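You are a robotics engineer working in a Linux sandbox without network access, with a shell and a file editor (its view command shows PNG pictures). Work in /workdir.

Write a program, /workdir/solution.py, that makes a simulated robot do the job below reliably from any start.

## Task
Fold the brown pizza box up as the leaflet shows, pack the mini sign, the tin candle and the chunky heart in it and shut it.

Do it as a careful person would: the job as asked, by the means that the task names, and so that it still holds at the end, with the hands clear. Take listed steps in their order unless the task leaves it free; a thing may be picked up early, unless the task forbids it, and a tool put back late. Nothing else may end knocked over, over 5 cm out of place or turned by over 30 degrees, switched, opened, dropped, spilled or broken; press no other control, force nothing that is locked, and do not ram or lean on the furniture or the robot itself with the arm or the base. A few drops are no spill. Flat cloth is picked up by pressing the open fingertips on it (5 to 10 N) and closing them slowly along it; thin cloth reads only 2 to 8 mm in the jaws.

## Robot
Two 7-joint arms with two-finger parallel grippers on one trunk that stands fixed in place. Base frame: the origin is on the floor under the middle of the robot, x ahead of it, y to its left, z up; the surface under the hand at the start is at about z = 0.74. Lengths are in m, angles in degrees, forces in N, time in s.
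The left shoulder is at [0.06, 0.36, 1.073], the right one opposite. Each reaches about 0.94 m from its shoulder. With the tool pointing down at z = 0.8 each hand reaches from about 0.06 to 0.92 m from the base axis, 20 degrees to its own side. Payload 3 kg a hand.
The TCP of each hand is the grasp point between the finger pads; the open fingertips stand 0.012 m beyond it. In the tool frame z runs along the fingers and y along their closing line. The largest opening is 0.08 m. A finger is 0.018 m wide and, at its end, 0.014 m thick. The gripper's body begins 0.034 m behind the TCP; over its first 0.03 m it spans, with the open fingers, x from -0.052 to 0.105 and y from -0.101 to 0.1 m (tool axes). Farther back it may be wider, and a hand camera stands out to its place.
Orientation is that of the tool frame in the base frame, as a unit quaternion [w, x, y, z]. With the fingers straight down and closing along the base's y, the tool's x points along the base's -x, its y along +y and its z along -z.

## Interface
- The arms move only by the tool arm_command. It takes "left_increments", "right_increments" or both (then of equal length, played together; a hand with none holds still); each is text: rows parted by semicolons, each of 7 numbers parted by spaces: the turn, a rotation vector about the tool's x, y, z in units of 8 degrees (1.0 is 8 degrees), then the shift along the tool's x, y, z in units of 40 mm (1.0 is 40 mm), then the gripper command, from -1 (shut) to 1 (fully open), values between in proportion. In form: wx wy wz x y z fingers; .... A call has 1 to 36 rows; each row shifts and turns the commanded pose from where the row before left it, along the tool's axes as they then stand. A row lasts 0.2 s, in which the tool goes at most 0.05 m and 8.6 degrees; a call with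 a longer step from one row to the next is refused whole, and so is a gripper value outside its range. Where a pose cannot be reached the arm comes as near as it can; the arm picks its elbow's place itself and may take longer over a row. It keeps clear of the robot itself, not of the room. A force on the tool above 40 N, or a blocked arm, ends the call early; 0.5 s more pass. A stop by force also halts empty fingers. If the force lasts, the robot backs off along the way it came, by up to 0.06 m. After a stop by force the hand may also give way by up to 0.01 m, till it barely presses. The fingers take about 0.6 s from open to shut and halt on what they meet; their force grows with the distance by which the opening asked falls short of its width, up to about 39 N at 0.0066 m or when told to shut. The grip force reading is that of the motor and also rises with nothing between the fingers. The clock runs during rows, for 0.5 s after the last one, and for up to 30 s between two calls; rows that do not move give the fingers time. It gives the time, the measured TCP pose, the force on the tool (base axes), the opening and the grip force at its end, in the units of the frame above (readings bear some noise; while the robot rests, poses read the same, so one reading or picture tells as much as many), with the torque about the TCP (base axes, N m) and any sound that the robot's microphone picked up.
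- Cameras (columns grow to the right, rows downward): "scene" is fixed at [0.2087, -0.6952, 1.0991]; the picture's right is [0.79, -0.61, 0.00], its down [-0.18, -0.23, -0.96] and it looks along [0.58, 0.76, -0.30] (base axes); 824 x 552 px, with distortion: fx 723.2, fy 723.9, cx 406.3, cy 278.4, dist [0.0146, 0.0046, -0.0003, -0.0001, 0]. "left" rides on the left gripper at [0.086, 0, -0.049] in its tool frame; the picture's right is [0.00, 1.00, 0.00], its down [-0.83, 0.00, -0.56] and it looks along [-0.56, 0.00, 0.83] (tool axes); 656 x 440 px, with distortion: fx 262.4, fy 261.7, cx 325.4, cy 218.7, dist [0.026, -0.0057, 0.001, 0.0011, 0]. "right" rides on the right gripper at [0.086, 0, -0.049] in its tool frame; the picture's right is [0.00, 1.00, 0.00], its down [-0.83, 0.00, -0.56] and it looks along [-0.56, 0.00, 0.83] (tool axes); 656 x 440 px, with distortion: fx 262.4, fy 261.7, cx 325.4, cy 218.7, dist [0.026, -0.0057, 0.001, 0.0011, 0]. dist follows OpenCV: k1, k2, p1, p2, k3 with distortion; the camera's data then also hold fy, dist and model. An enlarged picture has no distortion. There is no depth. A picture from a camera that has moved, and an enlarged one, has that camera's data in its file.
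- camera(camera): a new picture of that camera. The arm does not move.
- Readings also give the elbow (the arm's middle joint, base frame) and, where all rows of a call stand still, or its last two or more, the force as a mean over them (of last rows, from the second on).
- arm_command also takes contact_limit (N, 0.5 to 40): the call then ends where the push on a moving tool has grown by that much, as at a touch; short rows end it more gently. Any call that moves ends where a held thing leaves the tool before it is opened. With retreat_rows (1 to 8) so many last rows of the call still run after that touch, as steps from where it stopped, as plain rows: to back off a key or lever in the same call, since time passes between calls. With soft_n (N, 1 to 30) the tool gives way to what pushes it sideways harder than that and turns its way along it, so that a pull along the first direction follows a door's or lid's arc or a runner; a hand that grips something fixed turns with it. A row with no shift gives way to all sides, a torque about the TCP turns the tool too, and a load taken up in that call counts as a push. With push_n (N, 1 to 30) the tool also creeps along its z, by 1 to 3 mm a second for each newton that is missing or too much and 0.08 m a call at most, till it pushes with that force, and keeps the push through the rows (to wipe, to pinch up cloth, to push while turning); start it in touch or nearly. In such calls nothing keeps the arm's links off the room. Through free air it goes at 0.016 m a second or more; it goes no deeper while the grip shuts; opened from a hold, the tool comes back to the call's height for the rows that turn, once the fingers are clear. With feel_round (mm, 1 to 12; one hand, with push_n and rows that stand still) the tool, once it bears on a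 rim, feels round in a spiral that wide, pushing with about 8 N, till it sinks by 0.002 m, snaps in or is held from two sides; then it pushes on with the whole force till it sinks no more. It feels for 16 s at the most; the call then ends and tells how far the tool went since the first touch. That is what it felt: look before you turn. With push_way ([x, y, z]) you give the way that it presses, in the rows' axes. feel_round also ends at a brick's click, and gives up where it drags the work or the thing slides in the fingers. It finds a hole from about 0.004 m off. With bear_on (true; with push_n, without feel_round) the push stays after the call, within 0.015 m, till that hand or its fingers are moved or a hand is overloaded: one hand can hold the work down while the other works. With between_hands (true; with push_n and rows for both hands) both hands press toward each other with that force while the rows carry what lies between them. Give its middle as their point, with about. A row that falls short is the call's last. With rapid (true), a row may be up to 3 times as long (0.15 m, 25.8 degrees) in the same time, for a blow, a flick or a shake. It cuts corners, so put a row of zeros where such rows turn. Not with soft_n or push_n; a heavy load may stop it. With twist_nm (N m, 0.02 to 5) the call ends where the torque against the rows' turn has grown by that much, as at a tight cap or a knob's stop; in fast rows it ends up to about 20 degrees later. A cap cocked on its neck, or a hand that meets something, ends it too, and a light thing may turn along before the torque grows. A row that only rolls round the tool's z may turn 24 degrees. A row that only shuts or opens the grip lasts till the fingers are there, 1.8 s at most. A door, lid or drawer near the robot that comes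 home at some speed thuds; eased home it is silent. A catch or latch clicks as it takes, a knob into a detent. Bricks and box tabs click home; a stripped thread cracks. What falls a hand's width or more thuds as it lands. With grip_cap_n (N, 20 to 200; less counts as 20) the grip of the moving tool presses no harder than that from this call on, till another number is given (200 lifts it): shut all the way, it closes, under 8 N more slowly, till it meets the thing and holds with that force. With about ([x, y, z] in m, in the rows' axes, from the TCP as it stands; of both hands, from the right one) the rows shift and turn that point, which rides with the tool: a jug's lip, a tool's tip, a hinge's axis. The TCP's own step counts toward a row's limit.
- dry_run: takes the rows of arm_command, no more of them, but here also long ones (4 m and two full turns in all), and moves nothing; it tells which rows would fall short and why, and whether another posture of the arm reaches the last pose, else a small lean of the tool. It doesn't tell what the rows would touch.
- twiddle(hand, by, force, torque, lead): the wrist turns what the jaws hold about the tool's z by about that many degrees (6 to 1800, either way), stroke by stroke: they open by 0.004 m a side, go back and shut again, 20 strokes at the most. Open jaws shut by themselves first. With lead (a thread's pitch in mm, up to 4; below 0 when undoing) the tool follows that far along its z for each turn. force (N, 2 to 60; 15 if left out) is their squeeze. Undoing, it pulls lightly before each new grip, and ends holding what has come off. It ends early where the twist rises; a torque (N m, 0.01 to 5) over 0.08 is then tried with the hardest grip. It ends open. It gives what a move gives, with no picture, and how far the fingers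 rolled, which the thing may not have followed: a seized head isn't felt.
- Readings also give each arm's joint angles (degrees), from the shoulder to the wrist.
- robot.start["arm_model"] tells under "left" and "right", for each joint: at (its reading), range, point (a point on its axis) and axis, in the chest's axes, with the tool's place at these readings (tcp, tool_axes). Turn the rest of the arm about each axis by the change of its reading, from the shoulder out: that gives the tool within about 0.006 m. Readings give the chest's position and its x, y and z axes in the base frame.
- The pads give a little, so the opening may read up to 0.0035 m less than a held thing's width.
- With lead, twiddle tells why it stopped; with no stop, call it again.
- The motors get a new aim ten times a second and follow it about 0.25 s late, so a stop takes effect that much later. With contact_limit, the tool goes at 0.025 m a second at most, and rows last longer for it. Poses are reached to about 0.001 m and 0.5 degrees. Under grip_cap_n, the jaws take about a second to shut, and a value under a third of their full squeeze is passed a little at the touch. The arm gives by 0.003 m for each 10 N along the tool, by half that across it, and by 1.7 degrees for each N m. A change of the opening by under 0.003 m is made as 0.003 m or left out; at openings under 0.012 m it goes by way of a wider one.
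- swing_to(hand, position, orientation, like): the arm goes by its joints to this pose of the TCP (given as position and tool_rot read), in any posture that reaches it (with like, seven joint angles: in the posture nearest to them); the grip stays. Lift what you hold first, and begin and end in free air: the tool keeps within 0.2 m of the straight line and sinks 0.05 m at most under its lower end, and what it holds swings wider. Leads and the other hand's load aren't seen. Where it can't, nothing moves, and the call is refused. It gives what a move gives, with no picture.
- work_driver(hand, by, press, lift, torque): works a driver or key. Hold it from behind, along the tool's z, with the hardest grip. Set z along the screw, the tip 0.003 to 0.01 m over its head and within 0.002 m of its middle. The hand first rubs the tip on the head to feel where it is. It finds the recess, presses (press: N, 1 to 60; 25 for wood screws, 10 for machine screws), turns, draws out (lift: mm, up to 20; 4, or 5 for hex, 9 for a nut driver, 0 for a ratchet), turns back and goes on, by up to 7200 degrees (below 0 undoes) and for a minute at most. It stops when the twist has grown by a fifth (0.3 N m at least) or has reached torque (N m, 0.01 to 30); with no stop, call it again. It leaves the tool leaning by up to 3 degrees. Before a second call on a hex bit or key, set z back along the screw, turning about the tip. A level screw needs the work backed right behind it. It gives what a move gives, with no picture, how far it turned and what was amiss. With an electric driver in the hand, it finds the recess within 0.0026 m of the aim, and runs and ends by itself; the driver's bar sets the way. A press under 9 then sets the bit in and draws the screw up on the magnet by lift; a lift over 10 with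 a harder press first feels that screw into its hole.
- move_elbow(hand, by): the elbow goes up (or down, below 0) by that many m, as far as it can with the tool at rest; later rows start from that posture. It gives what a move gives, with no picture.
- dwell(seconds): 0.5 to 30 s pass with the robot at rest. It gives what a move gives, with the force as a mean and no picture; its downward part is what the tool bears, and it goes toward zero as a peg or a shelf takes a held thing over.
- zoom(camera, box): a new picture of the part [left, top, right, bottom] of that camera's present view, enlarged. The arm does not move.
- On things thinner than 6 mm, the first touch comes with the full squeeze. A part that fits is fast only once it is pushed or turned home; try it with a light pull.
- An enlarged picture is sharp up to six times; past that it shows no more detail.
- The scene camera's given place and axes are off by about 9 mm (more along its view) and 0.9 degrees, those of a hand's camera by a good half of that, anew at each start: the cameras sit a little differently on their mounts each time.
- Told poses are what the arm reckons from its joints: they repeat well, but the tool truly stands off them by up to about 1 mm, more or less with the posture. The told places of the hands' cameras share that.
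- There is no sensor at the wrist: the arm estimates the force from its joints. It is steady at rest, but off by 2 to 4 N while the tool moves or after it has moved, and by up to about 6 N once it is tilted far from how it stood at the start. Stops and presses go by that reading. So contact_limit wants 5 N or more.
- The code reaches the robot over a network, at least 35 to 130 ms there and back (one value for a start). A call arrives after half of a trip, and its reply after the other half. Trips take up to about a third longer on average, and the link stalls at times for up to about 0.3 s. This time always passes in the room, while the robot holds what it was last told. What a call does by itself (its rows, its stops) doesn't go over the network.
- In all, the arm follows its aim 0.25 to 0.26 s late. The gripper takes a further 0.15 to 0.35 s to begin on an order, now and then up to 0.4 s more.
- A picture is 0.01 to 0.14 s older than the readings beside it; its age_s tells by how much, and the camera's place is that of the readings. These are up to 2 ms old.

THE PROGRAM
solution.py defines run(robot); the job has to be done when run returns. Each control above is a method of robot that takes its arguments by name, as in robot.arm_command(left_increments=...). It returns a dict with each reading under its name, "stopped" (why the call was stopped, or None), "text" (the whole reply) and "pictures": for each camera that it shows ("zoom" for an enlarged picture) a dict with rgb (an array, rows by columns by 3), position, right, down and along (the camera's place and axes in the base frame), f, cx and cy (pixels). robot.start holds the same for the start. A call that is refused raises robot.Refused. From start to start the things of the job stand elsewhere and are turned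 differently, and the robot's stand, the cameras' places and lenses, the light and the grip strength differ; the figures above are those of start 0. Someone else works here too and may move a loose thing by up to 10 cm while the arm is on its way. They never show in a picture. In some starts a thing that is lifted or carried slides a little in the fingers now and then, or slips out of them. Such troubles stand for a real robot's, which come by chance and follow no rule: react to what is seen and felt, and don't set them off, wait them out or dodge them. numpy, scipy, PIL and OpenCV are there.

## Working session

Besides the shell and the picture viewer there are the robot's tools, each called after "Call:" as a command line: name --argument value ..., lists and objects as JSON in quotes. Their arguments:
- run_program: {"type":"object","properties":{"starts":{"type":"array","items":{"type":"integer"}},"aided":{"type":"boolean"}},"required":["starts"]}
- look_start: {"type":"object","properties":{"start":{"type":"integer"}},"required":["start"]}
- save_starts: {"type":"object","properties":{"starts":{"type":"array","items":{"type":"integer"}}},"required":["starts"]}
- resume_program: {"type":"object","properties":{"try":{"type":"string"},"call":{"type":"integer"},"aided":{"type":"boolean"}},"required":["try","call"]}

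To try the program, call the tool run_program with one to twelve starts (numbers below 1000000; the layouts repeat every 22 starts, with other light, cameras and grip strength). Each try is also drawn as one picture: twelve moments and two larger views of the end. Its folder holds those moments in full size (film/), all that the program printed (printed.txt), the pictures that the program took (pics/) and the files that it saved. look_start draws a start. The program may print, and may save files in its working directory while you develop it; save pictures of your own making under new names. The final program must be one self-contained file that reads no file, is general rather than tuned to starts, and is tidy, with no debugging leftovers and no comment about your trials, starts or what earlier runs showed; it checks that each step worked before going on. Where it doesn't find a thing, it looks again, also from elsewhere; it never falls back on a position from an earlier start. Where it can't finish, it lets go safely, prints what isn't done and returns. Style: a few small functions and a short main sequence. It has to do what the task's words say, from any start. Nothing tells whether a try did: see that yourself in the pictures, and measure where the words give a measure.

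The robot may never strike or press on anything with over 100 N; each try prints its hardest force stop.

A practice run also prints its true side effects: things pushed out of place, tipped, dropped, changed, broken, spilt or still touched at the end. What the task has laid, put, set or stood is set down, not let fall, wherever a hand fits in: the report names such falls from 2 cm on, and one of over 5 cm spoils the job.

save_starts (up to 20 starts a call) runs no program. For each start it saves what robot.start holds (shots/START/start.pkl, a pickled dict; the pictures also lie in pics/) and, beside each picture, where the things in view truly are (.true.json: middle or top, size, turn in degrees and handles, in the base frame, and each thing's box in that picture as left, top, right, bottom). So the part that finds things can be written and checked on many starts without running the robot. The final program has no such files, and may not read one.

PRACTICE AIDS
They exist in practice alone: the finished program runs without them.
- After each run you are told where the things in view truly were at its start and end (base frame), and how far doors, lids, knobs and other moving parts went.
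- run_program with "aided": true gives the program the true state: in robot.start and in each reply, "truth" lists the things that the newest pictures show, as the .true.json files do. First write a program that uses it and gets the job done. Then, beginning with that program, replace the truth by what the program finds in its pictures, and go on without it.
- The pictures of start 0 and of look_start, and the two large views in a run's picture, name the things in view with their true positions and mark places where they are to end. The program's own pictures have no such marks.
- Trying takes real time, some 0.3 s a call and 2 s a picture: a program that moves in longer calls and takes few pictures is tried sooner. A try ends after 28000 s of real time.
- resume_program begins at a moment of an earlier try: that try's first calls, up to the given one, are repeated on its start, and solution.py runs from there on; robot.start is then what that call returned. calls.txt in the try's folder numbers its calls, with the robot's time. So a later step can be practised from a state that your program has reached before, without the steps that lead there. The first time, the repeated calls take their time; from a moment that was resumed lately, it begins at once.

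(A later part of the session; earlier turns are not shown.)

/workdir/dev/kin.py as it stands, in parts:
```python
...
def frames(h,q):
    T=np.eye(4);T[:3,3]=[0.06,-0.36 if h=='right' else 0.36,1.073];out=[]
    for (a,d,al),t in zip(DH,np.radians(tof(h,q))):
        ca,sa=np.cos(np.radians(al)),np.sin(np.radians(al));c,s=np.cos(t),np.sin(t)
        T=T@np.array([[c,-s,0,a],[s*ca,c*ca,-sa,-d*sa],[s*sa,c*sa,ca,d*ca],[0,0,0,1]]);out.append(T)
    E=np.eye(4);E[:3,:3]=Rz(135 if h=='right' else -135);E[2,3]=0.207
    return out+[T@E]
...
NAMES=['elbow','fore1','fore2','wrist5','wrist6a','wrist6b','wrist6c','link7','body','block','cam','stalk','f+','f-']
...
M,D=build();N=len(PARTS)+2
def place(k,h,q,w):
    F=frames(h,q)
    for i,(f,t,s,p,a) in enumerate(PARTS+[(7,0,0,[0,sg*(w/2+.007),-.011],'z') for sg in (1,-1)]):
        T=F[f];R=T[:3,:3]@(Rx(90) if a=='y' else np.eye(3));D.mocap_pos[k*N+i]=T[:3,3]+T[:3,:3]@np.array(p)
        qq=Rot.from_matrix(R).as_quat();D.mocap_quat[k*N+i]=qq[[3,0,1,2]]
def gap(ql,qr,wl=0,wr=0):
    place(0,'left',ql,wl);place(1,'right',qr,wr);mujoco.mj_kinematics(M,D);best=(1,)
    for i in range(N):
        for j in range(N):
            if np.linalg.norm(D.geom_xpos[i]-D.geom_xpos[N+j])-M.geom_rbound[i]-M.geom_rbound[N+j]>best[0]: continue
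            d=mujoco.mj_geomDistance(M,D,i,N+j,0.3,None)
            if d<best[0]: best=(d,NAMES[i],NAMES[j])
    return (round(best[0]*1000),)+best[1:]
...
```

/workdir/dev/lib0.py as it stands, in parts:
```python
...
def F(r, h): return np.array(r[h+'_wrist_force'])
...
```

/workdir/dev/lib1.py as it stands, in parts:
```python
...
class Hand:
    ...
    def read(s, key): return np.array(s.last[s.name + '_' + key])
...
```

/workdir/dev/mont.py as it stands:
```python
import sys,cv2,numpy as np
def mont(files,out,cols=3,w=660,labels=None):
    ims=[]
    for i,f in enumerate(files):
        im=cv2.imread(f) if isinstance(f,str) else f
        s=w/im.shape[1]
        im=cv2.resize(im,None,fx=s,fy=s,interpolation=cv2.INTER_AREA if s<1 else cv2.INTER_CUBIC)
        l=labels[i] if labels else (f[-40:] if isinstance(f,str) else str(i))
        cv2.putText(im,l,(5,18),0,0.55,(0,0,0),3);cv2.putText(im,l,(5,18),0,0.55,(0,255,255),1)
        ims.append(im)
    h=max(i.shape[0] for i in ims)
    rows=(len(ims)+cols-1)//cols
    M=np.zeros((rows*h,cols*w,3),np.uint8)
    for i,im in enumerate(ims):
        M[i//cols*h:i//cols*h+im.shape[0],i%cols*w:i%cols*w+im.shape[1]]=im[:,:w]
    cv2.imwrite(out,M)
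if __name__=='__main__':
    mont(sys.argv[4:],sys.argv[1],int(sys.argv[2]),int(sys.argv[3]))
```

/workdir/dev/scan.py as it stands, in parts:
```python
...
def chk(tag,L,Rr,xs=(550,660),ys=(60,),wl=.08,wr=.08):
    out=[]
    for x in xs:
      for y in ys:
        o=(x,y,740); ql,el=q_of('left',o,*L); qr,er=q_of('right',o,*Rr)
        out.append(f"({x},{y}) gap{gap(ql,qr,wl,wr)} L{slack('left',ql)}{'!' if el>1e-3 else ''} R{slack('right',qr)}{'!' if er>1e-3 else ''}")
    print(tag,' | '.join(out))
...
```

Call:
run_program --starts '[6]'

```text
start 6: the program ran to its end; ended at 41 s after 21 calls; force stops 0; side effects: none; picture: runs/034_start6/film.png
truly, at the start (base frame, m): brown pizza box middle [0.574, 0.095, 0.741], turned -177.0 degrees; mini sign middle [0.618, -0.327, 0.751], turned -92.0 degrees; brown pizza box inside top [0.574, 0.094, 0.743], turned -177.0 degrees; tin candle middle [0.844, -0.317, 0.756], turned -105.0 degrees; chunky heart middle [0.659, 0.348, 0.75], turned 83.0 degrees; brown pizza box front wall middle [0.567, 0.211, 0.741], turned to -0.0 degrees (shut 90.0, open 0.0); brown pizza box wall top middle [0.566, 0.238, 0.741], turned to -0.0 degrees (shut 90.0, open 0.0); brown pizza box inner wall middle [0.564, 0.265, 0.741], turned to 0.0 degrees (shut 90.0, open 0.0); brown pizza box left front ear middle [0.678, 0.219, 0.741], turned to -0.0 degrees (shut 90.0, open 0.0); brown pizza box left side middle [0.684, 0.102, 0.741], turned to 0.0 degrees (shut 90.0, open 0.0); brown pizza box right front ear middle [0.457, 0.206, 0.741], turned to -0.0 degrees (shut 90.0, open 0.0); brown pizza box right lid wing middle [0.486, -0.139, 0.741], turned to 0.0 degrees (shut 90.0, open 0.0); brown pizza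 box right side middle [0.463, 0.089, 0.741], turned to -0.0 degrees (shut 90.0, open 0.0); brown pizza box lid flap middle [0.593, -0.236, 0.741], turned to 0.0 degrees (shut 90.0, open 0.0); brown pizza box lid middle [0.587, -0.131, 0.741], turned to 0.0 degrees (shut 90.0, open 0.0); brown pizza box back wall middle [0.58, -0.02, 0.741], turned to -0.0 degrees (shut 90.0, open 0.0)
truly, at the end (base frame, m): brown pizza box middle [0.574, 0.095, 0.741], turned -177.0 degrees; mini sign middle [0.618, -0.327, 0.751], turned -92.0 degrees; brown pizza box inside top [0.574, 0.094, 0.743], turned -177.0 degrees; tin candle middle [0.844, -0.317, 0.756], turned -105.0 degrees; chunky heart middle [0.659, 0.348, 0.75], turned 83.0 degrees; brown pizza box left side middle [0.684, 0.102, 0.741], turned to 0.0 degrees (shut 90.0, open 0.0); brown pizza box left back ear middle [0.691, -0.013, 0.741], turned to 0.0 degrees (shut 90.0, open 0.0); brown pizza box back wall middle [0.58, -0.02, 0.741], turned to -0.0 degrees (shut 90.0, open 0.0); brown pizza box left front ear middle [0.678, 0.219, 0.741], turned to -0.0 degrees (shut 90.0, open 0.0); brown pizza box inner wall middle [0.564, 0.265, 0.741], turned to 0.0 degrees (shut 90.0, open 0.0); brown pizza box wall top middle [0.566, 0.238, 0.741], turned to -0.0 degrees (shut 90.0, open 0.0); brown pizza box left lid wing middle [0.687, -0.128, 0.741], turned to 0.0 degrees (shut 90.0, open 0.0); brown pizza box front wall middle [0.567, 0.211, 0.741], turned to -0.0 degrees (shut 90.0, open 0.0); brown pizza box lid middle [0.587, -0.131, 0.741], turned to 0.0 degrees (shut 90.0, open 0.0); brown pizza box right side middle [0.463, 0.089, 0.741], turned to -0.0 degrees (shut 90.0, open 0.0); brown pizza box right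 front ear middle [0.457, 0.206, 0.741], turned to -0.0 degrees (shut 90.0, open 0.0)
truly, parts that move: brown pizza box front wall turns from 90 (shut) to 0 (open) degrees: -0 at the start, -0 to -0 on the way, -0 at the end; brown pizza box wall top turns from 90 (shut) to 0 (open) degrees: -0 at the start, -0 to -0 on the way, -0 at the end; brown pizza box inner wall turns from 90 (shut) to 0 (open) degrees: 0 at the start, 0 to 0 on the way, 0 at the end; brown pizza box left front ear turns from 90 (shut) to 0 (open) degrees: -0 at the start, -0 to -0 on the way, -0 at the end; brown pizza box left side turns from 90 (shut) to 0 (open) degrees: 0 at the start, 0 to 0 on the way, 0 at the end; brown pizza box right front ear turns from 90 (shut) to 0 (open) degrees: -0 at the start, -0 to -0 on the way, -0 at the end; brown pizza box right lid wing turns from 90 (shut) to 0 (open) degrees: 0 at the start, 0 to 0 on the way, 0 at the end; brown pizza box right side turns from 90 (shut) to 0 (open) degrees: -0 at the start, -0 to -0 on the way, -0 at the end
0 (np.float64(21.0), 'the arm would meet the other arm') [  4.8  33.7   8.9 104.3  -6.3  45.5 -73.4]
1 every row is in reach [  7.4  35.    9.4 102.1  -6.2  46.3 -70.3]
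2 (np.float64(30.0), 'the arm would meet the other arm') [ 61.2  25.9 -18.9 119.7 -16.6  22.4  60.1]
3 every row is in reach [ 63.2  29.1 -20.5 120.3 -14.2  18.7  59.3]
4 (np.float64(-11.0), 'the arm would meet the other arm') [ 22.3  27.   18.7 115.1  -1.4  33.1 -50.3]
5 every row is in reach [ 29.5  24.4  -7.3 120.4   5.3  35.4  18.4]
6 (np.float64(0.0), 'the arm would meet the other arm') [ 20.2  30.8  10.9 109.9  -8.8  40.1 -53.7]
7 (np.float64(0.0), 'the arm would meet the other arm') [ 20.5  30.8  10.7 109.7  -8.6  40.5 -53.7]
8 (np.float64(0.0), 'the arm would meet the other arm') [ 35.6  30.4  -5.1 109.8   3.8  40.2  28.4]
9 (np.float64(-3.0), 'the arm would meet the other arm') [ 26.2  53.8  11.3  68.8  -8.7  60.8 -52.5]
```

```bash
cd /workdir; ls runs/034_start6/film; python3 - <<'E'
import cv2,glob
fs=sorted(glob.glob('runs/034_start6/film/*'))
ims=[cv2.imread(f) for f in (fs[6],fs[8])]+[cv2.imread(sorted(glob.glob('runs/032_start6/film/*'))[3])]
print(ims[0].shape)
import numpy as np
cv2.imwrite('/tmp/m.jpg',np.hstack([cv2.resize(i[:int(i.shape[0]*.7),:int(i.shape[1]*.65)],(520,380)) for i in ims]))
E
```

```text
00_0s.png
01_5s.png
02_5s.png
03_10s.png
04_17s.png
05_17s.png
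06_25s.png
07_25s.png
08_34s.png
09_41s.png
10_41s.png
11_41s.png
(400, 640, 3)
```

View /tmp/m.jpg

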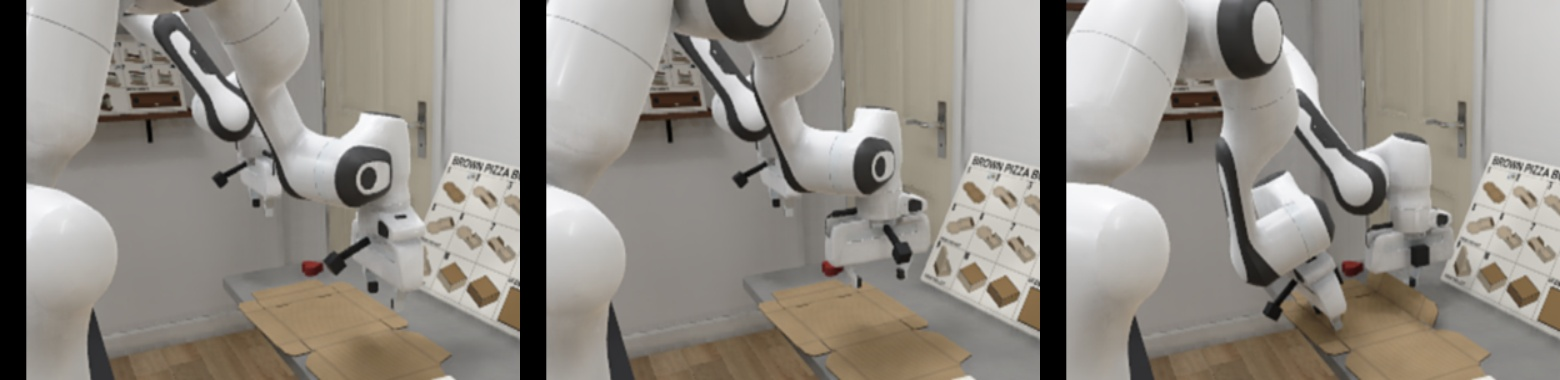

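```bash
cd /workdir/dev
python3 - <<'E'
s=open('kin.py').read()
s=s.replace("            if d<best[0]: best=","            if d==0: continue\n            if d<best[0]: best=")
open('kin.py','w').write(s)
E
cat > s2.py <<'E'
from scan import *
for nm,Y0,y,H,L,e in (('side',0,50,86.6,48,-27),('wing',-230,150,82,40,-30)):
  for Yl,Yr in ((30,-30),(50,-35)):
    print(nm,Yl,Yr)
    hold=((-35,Y0+Yr,7),180,-25)
    chk(' far bite',((H+L-6,Y0+Yl,0),90,3,0,(0,40,12)),hold,ys=(y,))
    chk(' far 60',((H+L*.5,Y0+Yl,L*.8),90,8,0,(0,30,12)),hold,ys=(y,),wl=.06)
    chk(' far over',((H+e,Y0+Yl,30 if nm=='side' else 18),90,25,0,(0,10,12)),hold,ys=(y,),wl=.02)
  for Yl,Yr,lean in ((45,-55,-25),(45,-45,-35),(45,-65,-35)):
    print(nm,Yl,Yr,lean)
    for psi in (0,):
      hold=((20,Y0+Yl,3),psi)
      chk(' near start',hold,((-H-L,Y0+Yr,-5),180,lean,0,(-9,0,12)),ys=(y,),wr=0)
      chk(' near over',hold,((-H-e,Y0+Yr,30 if nm=='side' else 18),180,lean,0,(-9,0,12)),ys=(y,),wr=0)
E
python3 s2.py | sed "s/[',]//g"
```

```text
side 30 -30
 far bite (55050) gap(10 body block) L(141 53) R(232 26) | (66050) gap(10 body block) L(42 36) R(164 41)
 far 60 (55050) gap(14 body block) L(137 57) R(232 26) | (66050) gap(14 body block) L(36 39) R(164 41)
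 far over (55050) gap(13 body block) L(102 51) R(232 26) | (66050) gap(13 body block) L(0 24) R(164 41)
side 50 -35
 far bite (55050) gap(19 body body) L(149 54) R(235 26) | (66050) gap(19 body body) L(49 38) R(166 41)
 far 60 (55050) gap(31 body body) L(145 58) R(235 26) | (66050) gap(31 body body) L(44 41) R(166 41)
 far over (55050) gap(30 body body) L(109 53) R(235 26) | (66050) gap(30 body body) L(7 28) R(166 41)
side 45 -55 -25
 near start (55050) gap(95 wrist6a body) L(217 56) R(293 0) | (66050) gap(95 wrist6a body) L(120 50) R(244 30)
 near over (55050) gap(28 block body) L(217 56) R(264 14) | (66050) gap(28 block body) L(120 50) R(205 38)
side 45 -45 -35
 near start (55050) gap(97 wrist6a wrist6a) L(217 56) R(268 0)! | (66050) gap(109 block block) L(120 50) R(241 12)
 near over (55050) gap(41 body block) L(217 56) R(239 0)! | (66050) gap(37 block body) L(120 50) R(203 23)
side 45 -65 -35
 near start (55050) gap(115 wrist6a wrist6a) L(217 56) R(282 0)! | (66050) gap(111 wrist6a body) L(120 50) R(256 15)
 near over (55050) gap(42 body block) L(217 56) R(251 0)! | (66050) gap(37 block body) L(120 50) R(215 25)
wing 30 -30
 far bite (550150) gap(6 body body) L(87 45) R(311 17) | (660150) gap(5 body body) L(-3 14)! R(230 27)
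 far 60 (550150) gap(10 body block) L(79 47) R(311 17) | (660150) gap(14 body body) L(-2 21)! R(230 27)
 far over (550150) gap(10 body block) L(46 39) R(311 17) | (660150) gap(-12 body body) L(-3 15)! R(230 27)
wing 50 -35
 far bite (550150) gap(6 body body) L(98 47) R(314 16) | (660150) gap(6 body body) L(6 24) R(232 27)
 far 60 (550150) gap(21 body body) L(90 49) R(314 16) | (660150) gap(20 body body) L(-3 18) R(232 27)
 far over (550150) gap(18 body body) L(56 41) R(314 16) | (660150) gap(-5 body body) L(-3 17)! R(232 27)
wing 45 -55 -25
 near start (550150) gap(91 block body) L(148 54) R(378 1) | (660150) gap(89 wrist6a body) L(60 40) R(312 14)
 near over (550150) gap(21 block body) L(148 54) R(340 11) | (660150) gap(20 block body) L(60 40) R(263 23)
wing 45 -45 -35
 near start (550150) gap(95 block body) L(148 54) R(393 0)! | (660150) gap(98 block block) L(60 40) R(317 3)
 near over (550150) gap(29 block body) L(148 54) R(346 0)! | (660150) gap(29 block body) L(60 40) R(271 10)
wing 45 -65 -35
 near start (550150) gap(94 block body) L(148 54) R(406 0)! | (660150) gap(100 block body) L(60 40) R(327 1)
 near over (550150) gap(27 block body) L(148 54) R(362 0)! | (660150) gap(29 block body) L(60 40) R(280 8)
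```

```bash
cd /workdir
cat > dev/lib2.py <<'E'
import cv2
import numpy as np
from scipy.spatial.transform import Rotation as Rot

TOP = 740.0
DOWN = np.diag([-1.0, 1.0, -1.0])
STILL = (None, None, None)


def vec(*a):
    return np.array(a, float)


def sin(a):
    return np.sin(np.radians(a))


def cos(a):
    return np.cos(np.radians(a))


def turn(x, y, z):
    return Rot.from_rotvec(np.radians([x, y, z])).as_matrix()


def attitude(heading, lean_x=0, lean_y=0):
    """Tool pointing down, its camera toward `heading`, its wrist leaning toward +x and +y."""
    return turn(-lean_y, lean_x, 0) @ turn(0, 0, heading - 180) @ DOWN


class Frame:
    """A level frame on the table."""

    def __init__(self, x, y, yaw):
        self.o, self.yaw, self.R = vec(x, y, TOP), yaw, turn(0, 0, yaw)

    def at(self, x, y, z=0):
        return self.o + self.R @ vec(x, y, z)

    def local(self, p):
        return (p - self.o) @ self.R

    def sub(self, x, y, yaw):
        return Frame(*self.at(x, y)[:2], self.yaw + yaw)

    def tool(self, x, y, z, heading, lean=(0, 0), width=80, point=(0, 0, 12)):
        """The hand's pose that puts `point` of the tool at x, y, z."""
        R = self.R @ attitude(heading, *lean)
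        return self.at(x, y, z) - R @ vec(*point), R, width


class Hand:
    """One arm. It keeps track of the commanded pose, which the rows are relative to."""

    def __init__(self, robot, name):
        self.robot, self.name, self.last = robot, name, robot.start
        self.w = self.width
        self.sync()

    def read(self, key):
        return np.array(self.last[self.name + '_' + key])

    @property
    def width(self):
        return float(self.read('width')) * 1000

    @property
    def force(self):
        return self.read('wrist_force')

    def pose(self):
        return self.read('position') * 1000, Rot.from_quat(self.read('tool_rot')[[1, 2, 3, 0]]).as_matrix()

    def sync(self):
        self.p, self.R = self.pose()

    def point(self, x=0, y=0, z=12):
        p, R = self.pose()
        return p + R @ vec(x, y, z)

    def angles(self, R):
        """Heading (within the wrist's range) and lean of an attitude."""
        up = -R[:, 2]
        lean = np.degrees(up[:2] / np.sinc(np.arccos(np.clip(up[2], -1, 1)) / np.pi))
        x = turn(lean[1], -lean[0], 0) @ R[:, 0]
        low = -70 if self.name == 'left' else 70
        return vec((np.degrees(np.arctan2(x[1], x[0])) - low) % 360 + low, *lean)

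    def rows(self, way, step, swing):
        rows = []
        for p, R, w in way:
            p0, a0 = self.p, self.angles(self.R)
            p, a = (p0 if p is None else p), (a0 if R is None else self.angles(R))
            self.w = self.w if w is None else w
            n = max(1, int(np.ceil(max(np.linalg.norm(p - p0) / step, np.linalg.norm(a - a0) / swing) - 1e-6)))
            for t in np.arange(1, n + 1) / n:
                q, S = p0 + t * (p - p0), attitude(*(a0 + t * (a - a0)))
                spin = np.degrees(Rot.from_matrix(self.R.T @ S).as_rotvec())
                rows.append([*spin / 8, *(q - self.p) @ self.R / 40, np.clip(self.w / 40 - 1, -1, 1)])
                self.p, self.R = q, S
        return rows

    def go(self, *way, step=40, swing=7.5, push=None, **options):
        """Move through the poses (position, attitude, opening); False if the arm did not get there."""
        if push is not None:
            options.update(push_n=float(np.linalg.norm(push)), push_way=list(push @ self.R / np.linalg.norm(push)))
        rows = self.rows(way, step, swing)
        for i in range(0, len(rows), 36):
            text = ';'.join(' '.join('%.5f' % v for v in row) for row in rows[i:i + 36])
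            self.last = self.robot.arm_command(**{self.name + '_increments': text}, **options)
            if self.last['stopped']:
                print('   STOP', self.name, self.last['stopped'][:110])
                self.sync()
                return False
        if push is None and np.linalg.norm(self.pose()[0] - self.p) > 6 + np.linalg.norm(self.force):
            print('   SHORT', self.name, self.pose()[0] - self.p)
            self.sync()
            return False
        return True

    def shift(self, d, w=None, **options):
        return self.go((self.p + d, None, w), **options)

    def press(self, force, **options):
        return self.go(*[STILL] * 4, push=vec(0, 0, -force), **options)

    def rise(self, z, w=None):
        self.go((vec(*self.p[:2], TOP + z), None, w), step=25)
        self.sync()

    def hover(self, pose, z):
        """Up to height z, across, and down to the pose."""
        p, R, w = pose
        return self.go((vec(*self.p[:2], max(self.p[2], TOP + z)), None, None), (vec(*p[:2], TOP + z), R, w), pose)
E
cat > dev/dbg.py <<'E'
np.set_printoptions(precision=1, suppress=True, linewidth=170)
def true_box(truth):
    T = {t['name'][16:]: t for t in truth if t['name'].startswith('brown')}
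    A, B = [], []
    def add(a, b): A.append(a); B.append(vec(*b[:2]) * 1000)
    if '' in T: add((0, 0), T['']['centre'])
    for n, a in (('right side', (-86.6, 0)), ('left side', (86.6, 0)), ('front wall', (0, 91.5)), ('back wall', (0, -91.5))):
        if n in T: add(a, T[n]['pivot'])
    if len(A) < 2: return None
    A, B = np.array(A), np.array(B); a, b = A - A.mean(0), B - B.mean(0)
    yaw = np.degrees(np.arctan2((a[:, 0] * b[:, 1] - a[:, 1] * b[:, 0]).sum(), (a * b).sum()))
    return Frame(*(B.mean(0) - turn(0, 0, yaw)[:2, :2] @ A.mean(0)), yaw)
SHORT = {'left side':'fS','right side':'nS','left front ear':'fFE','right front ear':'nFE','left back ear':'fBE','right back ear':'nBE','front wall':'FW','wall top':'WT','inner wall':'IW','back wall':'BW','lid':'LID','left lid wing':'fW','right lid wing':'nW','lid flap':'FLAP'}
def peek(robot, tag, hand=None, cams=('scene',), B=None):
    T = sum((robot.camera(camera=c)['truth'] for c in cams), [])
    A = {SHORT[t['name'][16:]]: t['now'] for t in T if 'now' in t}
    N = true_box(T); b = [t for t in T if t['name'] == 'brown pizza box']
    print(tag, '|', ' '.join('%s=%.0f' % (k, A[k]) for k in SHORT.values() if abs(A.get(k, 0)) > 0.6), '|', N and '%.1f %.1f %.1f' % (*N.o[:2], N.yaw), b and b[0]['tilt'] or '',
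          '' if hand is None else '| tip %s F %s w %.1f' % ((B or N).local(hand.point()), hand.force @ (B or N).R, hand.width))
    return N, A
E
cat > dev/steps.py <<'E'
LANE = {'left': 90, 'right': 270}

def hold(hand, F, x, y, heading=None, lean=(0, 0), width=80, z=3, force=28):
    z += 9 * sin(np.hypot(*lean))
    return hand.hover(F.tool(x, y, z + 3, heading or LANE[hand.name], lean, width), 90) and hand.press(force, bear_on=True)

def outer_pad(hand, C, heading):
    """Poses that put the end of the outer finger's pad at (u, v, z) of a crease's frame."""
    side = np.sign(attitude(heading)[0, 1])
    def pose(u, v, z, width=80, lean=3, lean_v=0):
        return C.tool(u, v, z, heading, (lean, lean_v), width, (0, side * width / 2, 12))
    return pose, (0, side * 40, 12)

def on_face(r, angle):
    return vec(r * cos(angle) + 1.5 * sin(angle), 1.5 + r * sin(angle) - 1.5 * cos(angle))

def lift_edge(robot, hand, C, heading, length, v, N=11, rise=20):
    pose, pad = outer_pad(hand, C, heading)
    hand.hover(pose(length - 12, v, 6), 90)
    hand.press(5)
    z = C.local(hand.point(*pad))[2] - 2.6
    hand.sync()
    hand.go(pose(length - 12, v, z + 6), pose(length + 5, v, z + 6), pose(length + 5, v, z), pose(length + 1, v, z), step=8)
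    f0 = hand.force @ C.R
    hand.go(*[STILL] * 6, push=C.R @ vec(-N, 0, 0))
    print('  z %.1f' % z, 'f0', f0, 'bite', C.local(hand.point(*pad)), hand.force @ C.R)
    a = np.degrees(np.arcsin(rise / length))
    p = hand.p
    hand.go(*[(p + C.R @ vec(length * (cos(t) - 1), 0, length * sin(t)), None, None) for t in np.linspace(0, a, 6)[1:]])
    peek(robot, '  lifted', hand, B=C)
    hand.shift(C.R @ vec(20, 0, 0), step=8)
    hand.sync()
    return z

def fold_over(robot, hand, C, heading, length, v, z0, top):
    pose, pad = outer_pad(hand, C, heading)
    def at(a):
        r = length - np.interp(a, (70, 110), (0, 8))
        u, z = on_face(r, a)
        return pose(u - np.interp(a, (10, 30, 60, 90), (4, 5, 3, 0)), v, max(z - np.interp(a, (10, 45, 90, 110), (8, 12, 8, 0)), z0))
    hand.go(pose(length + 8, v, z0), pose(length, v, z0), step=8)
    hand.go(*[at(a) for a in np.arange(10, 50, 5)]); peek(robot, '  45', hand, B=C)
    hand.go(*[at(a) for a in np.linspace(50, top, 12)], STILL); peek(robot, '  top', hand, B=C)
    hand.go(*[at(a) for a in np.linspace(top, 100, 4)], pose(30, v, 45), pose(30, v, 80))
E
cat dev/lib2.py dev/dbg.py dev/steps.py > solution.py; cat >> solution.py <<'E'
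def run(robot):
    L, R = Hand(robot, 'left'), Hand(robot, 'right'); B = true_box(robot.start['truth'])
    for pusher, holder, s, yp, yh in ((L, R, 1, 65, -35), (R, L, -1, -65, 35)):
        hold(holder, B, -20 * s, yh)
        C = B.sub(86.6 * s, 0, 90 - 90 * s); heading = LANE[pusher.name] - (90 - 90 * s)
        z = lift_edge(robot, pusher, C, heading, 48, yp * s); peek(robot, '  rest')
        fold_over(robot, pusher, C, heading, 48, yp * s, z, 137)
        holder.rise(100)
        pusher.shift(vec(0, 100 * s, 30)); holder.shift(vec(0, -100 * s, 0))
        B, A = peek(robot, 'side')
E
echo 'cat /workdir/dev/lib2.py /workdir/dev/dbg.py /workdir/dev/steps.py - > /workdir/solution.py' > dev/mk; chmod +x dev/mk
```

```text
(no output)
```

Call:
run_program --starts '[6]' --aided true

```text
start 6: the program ran to its end; ended at 57 s after 40 calls; force stops 0; side effects: none; picture: runs/035_start6/film.png
truly, at the start (base frame, m): brown pizza box middle [0.574, 0.095, 0.741], turned -177.0 degrees; mini sign middle [0.618, -0.327, 0.751], turned -92.0 degrees; brown pizza box inside top [0.574, 0.094, 0.743], turned -177.0 degrees; tin candle middle [0.844, -0.317, 0.756], turned -105.0 degrees; chunky heart middle [0.659, 0.348, 0.75], turned 83.0 degrees; brown pizza box front wall middle [0.567, 0.211, 0.741], turned to -0.0 degrees (shut 90.0, open 0.0); brown pizza box wall top middle [0.566, 0.238, 0.741], turned to -0.0 degrees (shut 90.0, open 0.0); brown pizza box inner wall middle [0.564, 0.265, 0.741], turned to 0.0 degrees (shut 90.0, open 0.0); brown pizza box left front ear middle [0.678, 0.219, 0.741], turned to -0.0 degrees (shut 90.0, open 0.0); brown pizza box left side middle [0.684, 0.102, 0.741], turned to 0.0 degrees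 (shut 90.0, open 0.0); brown pizza box right front ear middle [0.457, 0.206, 0.741], turned to -0.0 degrees (shut 90.0, open 0.0); brown pizza box right lid wing middle [0.486, -0.139, 0.741], turned to 0.0 degrees (shut 90.0, open 0.0); brown pizza box right side middle [0.463, 0.089, 0.741], turned to -0.0 degrees (shut 90.0, open 0.0); brown pizza box lid flap middle [0.593, -0.236, 0.741], turned to 0.0 degrees (shut 90.0, open 0.0); brown pizza box lid middle [0.587, -0.131, 0.741], turned to 0.0 degrees (shut 90.0, open 0.0); brown pizza box back wall middle [0.58, -0.02, 0.741], turned to -0.0 degrees (shut 90.0, open 0.0)
truly, at the end (base frame, m): brown pizza box middle [0.581, 0.096, 0.741], turned -176.0 degrees; mini sign middle [0.618, -0.327, 0.751], turned -92.0 degrees; brown pizza box inside top [0.581, 0.095, 0.743], turned -176.0 degrees; tin candle middle [0.844, -0.317, 0.756], turned -105.0 degrees; chunky heart middle [0.659, 0.348, 0.75], turned 83.0 degrees; brown pizza box wall top middle [0.57, 0.239, 0.742], turned to -0.0 degrees (shut 90.0, open 0.0); brown pizza box front wall middle [0.572, 0.212, 0.742], turned to 0.0 degrees (shut 90.0, open 0.0); brown pizza box inner wall middle [0.568, 0.266, 0.742], turned to -0.0 degrees (shut 90.0, open 0.0); brown pizza box right back ear middle [0.493, -0.025, 0.763], turned to 0.1 degrees (shut 90.0, open 0.0); brown pizza box left front ear middle [0.683, 0.222, 0.742], turned to 0.0 degrees (shut 90.0, open 0.0); brown pizza box right front ear middle [0.476, 0.207, 0.763], turned to 0.0 degrees (shut 90.0, open 0.0); brown pizza box right lid wing middle [0.497, -0.14, 0.742], turned to 0.0 degrees (shut 90.0, open 0.0); brown pizza box back wall middle [0.589, -0.019, 0.742], turned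 to 0.0 degrees (shut 90.0, open 0.0); brown pizza box lid middle [0.597, -0.129, 0.742], turned to -0.0 degrees (shut 90.0, open 0.0); brown pizza box left side middle [0.691, 0.104, 0.742], turned to 0.1 degrees (shut 90.0, open 0.0); brown pizza box right side middle [0.485, 0.089, 0.764], turned to 65.7 degrees (shut 90.0, open 0.0)
truly, parts that move: brown pizza box front wall turns from 90 (shut) to 0 (open) degrees: -0 at the start, -0 to -0 on the way, 0 at the end; brown pizza box wall top turns from 90 (shut) to 0 (open) degrees: -0 at the start, -0 to -0 on the way, -0 at the end; brown pizza box inner wall turns from 90 (shut) to 0 (open) degrees: 0 at the start, 0 to 0 on the way, -0 at the end; brown pizza box left front ear turns from 90 (shut) to 0 (open) degrees: -0 at the start, -0 to -0 on the way, 0 at the end; brown pizza box left side turns from 90 (shut) to 0 (open) degrees: 0 at the start, 0 to 0.1 on the way, 0.1 at the end; brown pizza box right front ear turns from 90 (shut) to 0 (open) degrees: -0 at the start, -0 to -0 on the way, 0 at the end; brown pizza box right lid wing turns from 90 (shut) to 0 (open) degrees: 0 at the start, 0 to 0 on the way, 0 at the end; brown pizza box right side turns from 90 (shut) to 0 (open) degrees: -0 at the start, -0 to 128.1 on the way, 65.7 at the end
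   STOP left stopped in row 15 (right hand): the arm was blocked (hand on something outside); the commanded pose is now the
   STOP left stopped in row 4 (left hand): the arm was blocked (arm near the other arm); the commanded pose is now the meas
  z 50.9 f0 [ 1.6 -0.2 -0.2] bite [38.3 64.9 50.8] [ 1.4 -0.7 -2.1]
   SHORT left [-10.8  -1.1  -0.2]
  lifted |  | 576.0 96.6 3.1  | tip [-6.2 64.5 72.8] F [ 2.2 -1.6 -3.7] w 79.9
  rest |  | 576.2 96.8 3.2  
  45 |  | 576.2 96.8 3.2  | tip [-8.  65.1 52.8] F [ 2.3 -0.2 -1.1] w 79.9
  top |  | 576.2 96.8 3.2  | tip [-67.4  64.6  52.8] F [ 2.7  0.2 -1.1] w 79.9
   SHORT right [  1.5   1.  -34.1]
side |  | 576.9 96.7 3.1  
  z 0.9 f0 [ 1.3 -2.5  2. ] bite [45.2 65.  -1.4] [10.1  1.4  1.2]
  lifted | nS=21 | 579.8 96.6 3.7  | tip [ 1.4 65.6 17.5] F [10.3  1.3 -3.4] w 79.9
  rest | nS=4 | 579.8 96.6 3.7  
  45 | nS=29 | 581.2 96.4 4.2  | tip [-3.1 65.4 22.2] F [14.6  2.9 -1.2] w 80.1
  top | nS=128 | 581.2 96.4 4.2  | tip [-67.5  63.2  34. ] F [ 2.3 -1.7  3.6] w 79.9
   SHORT left [ -0.6   0.2 -15.7]
side | nS=66 | 580.8 96.4 4.2
```

```bash
cd /workdir; python3 dev/mont.py /tmp/m.jpg 3 520 runs/035_start6/film/{01,02,03}_*.png; head -8 runs/035_start6/calls.txt
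```

```text
1 3.8 s arm_command
2 5.2 s arm_command
3 9.4 s arm_command
4 10.7 s arm_command
5 12.5 s arm_command
6 14.3 s arm_command
7 15.9 s arm_command
8 16.0 s camera
```

View /tmp/m.jpg

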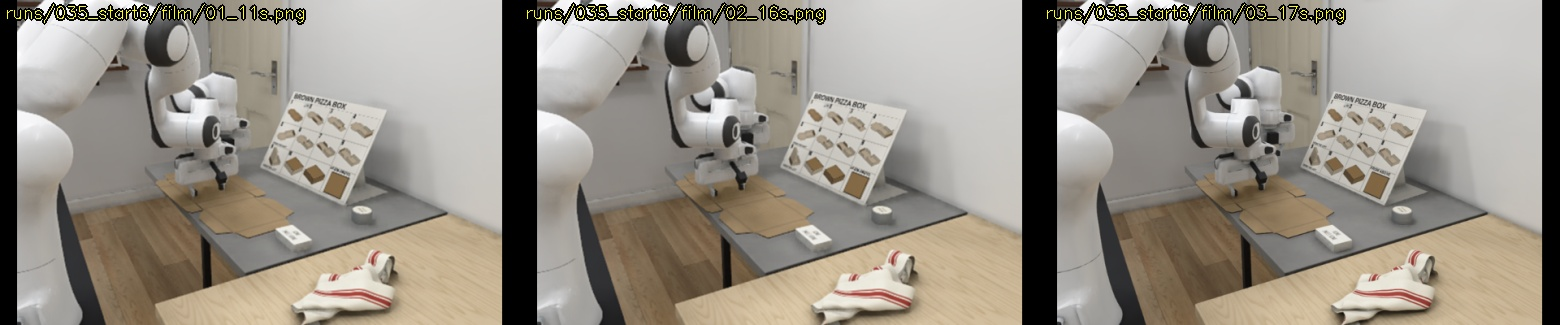

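```bash
cd /workdir; dev/mk <<'E'
def run(robot):
    L, R = Hand(robot, 'left'), Hand(robot, 'right'); B = true_box(robot.start['truth'])
    J=lambda h:print([h.last[n+'_joint angles'] for n in ('left','right')], h.last['left_wrist_force'],h.last['right_wrist_force'],B.local(h.point()))
    J(L)
    hold(R, B, -20, -35); J(R); print(R.last['text'][:500])
    C = B.sub(86.6, 0, 0); pose,pad=outer_pad(L,C,90)
    p,Rr,w=pose(36,65,6)
    L.go((vec(*p[:2],TOP+200),Rr,w)); J(L)
    for z in (140,100,70,40,6):
        ok=L.go(pose(36,65,z)); J(L)
        if not ok: break
    for c in ('left','right','scene'): robot.camera(camera=c)
E
```

```text
(no output)
```

Call:
run_program --starts '[6]' --aided true

```text
start 6: the program ran to its end; ended at 11 s after 8 calls; force stops 1, the hardest at 41 N; side effects: shipper is still touched; picture: runs/036_start6/film.png
truly, at the start (base frame, m): brown pizza box middle [0.574, 0.095, 0.741], turned -177.0 degrees; mini sign middle [0.618, -0.327, 0.751], turned -92.0 degrees; brown pizza box inside top [0.574, 0.094, 0.743], turned -177.0 degrees; tin candle middle [0.844, -0.317, 0.756], turned -105.0 degrees; chunky heart middle [0.659, 0.348, 0.75], turned 83.0 degrees; brown pizza box front wall middle [0.567, 0.211, 0.741], turned to -0.0 degrees (shut 90.0, open 0.0); brown pizza box wall top middle [0.566, 0.238, 0.741], turned to -0.0 degrees (shut 90.0, open 0.0); brown pizza box inner wall middle [0.564, 0.265, 0.741], turned to 0.0 degrees (shut 90.0, open 0.0); brown pizza box left front ear middle [0.678, 0.219, 0.741], turned to -0.0 degrees (shut 90.0, open 0.0); brown pizza box left side middle [0.684, 0.102, 0.741], turned to 0.0 degrees (shut 90.0, open 0.0); brown pizza box right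 front ear middle [0.457, 0.206, 0.741], turned to -0.0 degrees (shut 90.0, open 0.0); brown pizza box right lid wing middle [0.486, -0.139, 0.741], turned to 0.0 degrees (shut 90.0, open 0.0); brown pizza box right side middle [0.463, 0.089, 0.741], turned to -0.0 degrees (shut 90.0, open 0.0); brown pizza box lid flap middle [0.593, -0.236, 0.741], turned to 0.0 degrees (shut 90.0, open 0.0); brown pizza box lid middle [0.587, -0.131, 0.741], turned to 0.0 degrees (shut 90.0, open 0.0); brown pizza box back wall middle [0.58, -0.02, 0.741], turned to -0.0 degrees (shut 90.0, open 0.0)
truly, at the end (base frame, m): brown pizza box middle [0.574, 0.095, 0.741], turned -177.0 degrees; mini sign middle [0.618, -0.327, 0.751], turned -92.0 degrees; brown pizza box inside top [0.574, 0.093, 0.743], turned -177.0 degrees; tin candle middle [0.844, -0.317, 0.756], turned -105.0 degrees; brown pizza box back wall middle [0.581, -0.021, 0.741], turned to 0.0 degrees (shut 90.0, open 0.0); brown pizza box right side middle [0.464, 0.088, 0.742], turned to 0.3 degrees (shut 90.0, open 0.0); brown pizza box right back ear middle [0.471, -0.027, 0.742], turned to 0.4 degrees (shut 90.0, open 0.0); brown pizza box left front ear middle [0.678, 0.218, 0.742], turned to -0.0 degrees (shut 90.0, open 0.0); brown pizza box left side middle [0.685, 0.101, 0.742], turned to 0.2 degrees (shut 90.0, open 0.0); brown pizza box front wall middle [0.568, 0.21, 0.742], turned to 0.2 degrees (shut 90.0, open 0.0); brown pizza box left back ear middle [0.691, -0.014, 0.742], turned to 0.1 degrees (shut 90.0, open 0.0); brown pizza box wall top middle [0.566, 0.238, 0.742], turned to 0.1 degrees (shut 90.0, open 0.0); brown pizza box inner wall middle [0.565, 0.265, 0.742], turned to 0.1 degrees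 (shut 90.0, open 0.0); brown pizza box right front ear middle [0.457, 0.206, 0.742], turned to -0.0 degrees (shut 90.0, open 0.0); brown pizza box lid middle [0.587, -0.131, 0.741], turned to -0.0 degrees (shut 90.0, open 0.0); brown pizza box right lid wing middle [0.487, -0.14, 0.742], turned to 0.0 degrees (shut 90.0, open 0.0)
truly, parts that move: brown pizza box front wall turns from 90 (shut) to 0 (open) degrees: -0 at the start, -0 to 0.2 on the way, 0.2 at the end; brown pizza box wall top turns from 90 (shut) to 0 (open) degrees: -0 at the start, -0 to 0.1 on the way, 0.1 at the end; brown pizza box inner wall turns from 90 (shut) to 0 (open) degrees: 0 at the start, 0 to 0.1 on the way, 0.1 at the end; brown pizza box left front ear turns from 90 (shut) to 0 (open) degrees: -0 at the start, -0 to -0 on the way, -0 at the end; brown pizza box left side turns from 90 (shut) to 0 (open) degrees: 0 at the start, 0 to 0.2 on the way, 0.2 at the end; brown pizza box right front ear turns from 90 (shut) to 0 (open) degrees: -0 at the start, -0 to -0 on the way, -0 at the end; brown pizza box right lid wing turns from 90 (shut) to 0 (open) degrees: 0 at the start, 0 to 0 on the way, 0 at the end; brown pizza box right side turns from 90 (shut) to 0 (open) degrees: -0 at the start, -0 to 0.3 on the way, 0.3 at the end
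[[8.6, 5.8, 5.3, 120.0, -0.7, 54.1, 14.3], [11.0, -14.7, 7.5, 135.7, 2.2, 58.9, 17.1]] [0.0, 0.0, 0.0] [0.0, 0.0, 0.0] [ 38.9 129.3 262.3]
[[8.6, 5.8, 5.3, 120.0, -0.7, 54.1, 14.2], [25.4, 46.8, 15.4, 100.8, -19.5, 35.0, -40.9]] [0.8, -0.8, -0.3] [-6.1, -6.1, 26.8] [-18.9 -34.5   2.9]
time: 5.4
left_position: [0.6049, 0.2263, 1.0147]
left_tool_rot: [0.001, 0.0, 1.0, 0.0]
left_wrist_force: [0.8, -0.8, -0.3]
left_mean force: [0.72, -0.8, -0.16]
left_torque: [0.18, 0.28, -0.14]
left_width: 0.0799
left_finger_force: 0.0
left_joint angles: [8.6, 5.8, 5.3, 120.0, -0.7, 54.1, 14.2]
left_elbow: [0.1709, 0.336, 1.3791]
right_position: [0.5569, 0.0597, 0.7549]
right_tool_rot: [-0.001, 0.727, -0.687, -0.001]
right_wrist_force: [-6.1, -6.1, 26.8]
right_mean force: [-4.65, -4.0, 19.13]
ri
[[4.3, 23.6, 14.9, 106.7, -6.1, 53.4, -65.0], [25.4, 46.9, 15.4, 100.7, -19.5, 35.0, -41.0]] [-0.4, -0.8, -0.5] [-6.0, -5.9, 28.1] [ 82.3  64.7 188.4]
[[4.8, 27.7, 14.2, 107.9, -7.5, 48.2, -64.0], [25.4, 46.9, 15.4, 100.7, -19.5, 35.0, -41.0]] [0.5, -0.3, -0.2] [-5.5, -5.8, 27.9] [ 82.8  64.9 142.6]
   STOP left stopped in row 1 (right hand): the force on the tool passed its limit at 41 N (the readings are from after the
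[[5.3, 31.3, 13.5, 108.4, -8.6, 44.1, -63.4], [25.3, 46.7, 15.6, 100.7, -19.4, 35.5, -41.1]] [2.1, -0.6, 0.1] [-2.2, -0.8, -1.5] [ 82.6  66.1 104.9]
```

```bash
cd /workdir/dev; python3 - <<'E'
from kin import *
np.set_printoptions(precision=0,suppress=True)
qr=np.array([25.4, 46.9, 15.4, 100.7, -19.5, 35.0, -41.0])
for ql in ([4.8, 27.7, 14.2, 107.9, -7.5, 48.2, -64.0],[5.3, 31.3, 13.5, 108.4, -8.6, 44.1, -63.4]):
    print(gap(np.array(ql),qr,.08,.08))
    print([f[:3,3]*1000 for f in frames('left',np.array(ql))[3:]], frames('left',np.array(ql))[4][:3,1]*100)
print([f[:3,3]*1000 for f in frames('right',qr)[3:]])
E
cd ..; python3 dev/mont.py /tmp/m.jpg 3 520 runs/036_start6/pics/00[1-9]*.png
```

```text
(25, 'body', 'wrist6b')
[array([ 275.,  322., 1316.]), array([ 583.,  200., 1105.]), array([ 583.,  200., 1105.]), array([ 664.,  166., 1100.]), array([653., 165., 894.])] [39. 92. -2.]
(25, 'body', 'wrist6b')
[array([ 290.,  319., 1301.]), array([ 582.,  201., 1067.]), array([ 582.,  201., 1067.]), array([ 663.,  166., 1063.]), array([652., 165., 857.])] [40. 92. -2.]
[array([ 308., -218., 1231.]), array([503., -10., 961.]), array([503., -10., 961.]), array([557.,  60., 961.]), array([557.,  60., 754.])]
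```

View /tmp/m.jpg

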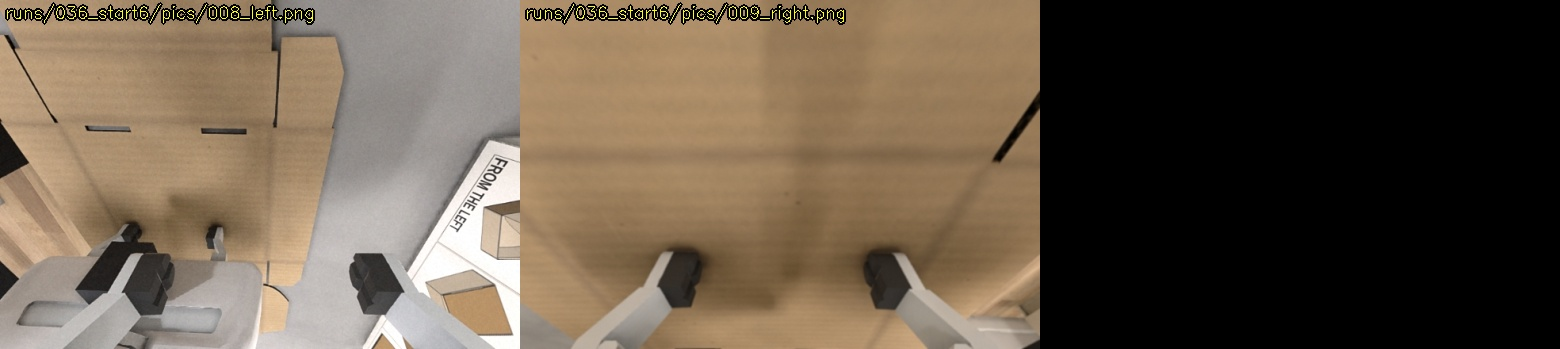

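```bash
cd /workdir/dev
python3 - <<'E'
s=open('kin.py').read()
s=s.replace("T=F[f];R=T[:3,:3]@","T=F[f];p=[p[0],-p[1],p[2]] if h=='left' and f==4 else [p[0],p[1],-p[2]] if h=='left' and f==5 else p;R=T[:3,:3]@")
open('kin.py','w').write(s)
E
python3 - <<'E'
from scan import *
np.set_printoptions(precision=0,suppress=True)
qr=np.array([25.4, 46.9, 15.4, 100.7, -19.5, 35.0, -41.0])
for ql in ([4.8, 27.7, 14.2, 107.9, -7.5, 48.2, -64.0],[5.3, 31.3, 13.5, 108.4, -8.6, 44.1, -63.4]):
    print(gap(np.array(ql),qr,.08,.08))
for i,n in enumerate(NAMES[:8]): print(n,D.geom_xpos[i]*1000,D.geom_xpos[N+i]*1000)
E
python3 - <<'E'
import cv2,glob,numpy as np
fs=[sorted(glob.glob('../runs/034_start6/film/*'))[8],'../runs/036_start6/film/'+sorted(__import__('os').listdir('../runs/036_start6/film'))[-1]]
ims=[cv2.imread(f) for f in fs]
cv2.imwrite('/tmp/m.jpg',np.hstack([cv2.resize(i[20:260,100:380],None,fx=2.6,fy=2.6,interpolation=cv2.INTER_CUBIC) for i in ims]))
E
```

```text
(14, 'wrist5', 'wrist6b')
(-22, 'wrist5', 'wrist6b')
elbow [ 290.  319. 1301.] [ 308. -218. 1231.]
fore1 [ 426.  273. 1262.] [ 412. -128. 1174.]
fore2 [ 480.  165. 1159.] [ 402.  -18. 1060.]
wrist5 [ 549.  123. 1069.] [436.  42. 961.]
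wrist6a [ 585.  206. 1067.] [508. -13. 961.]
wrist6b [ 664.  166. 1078.] [557.  60. 976.]
wrist6c [ 623.  183. 1065.] [530.  25. 961.]
link7 [659. 166. 984.] [557.  60. 881.]
```

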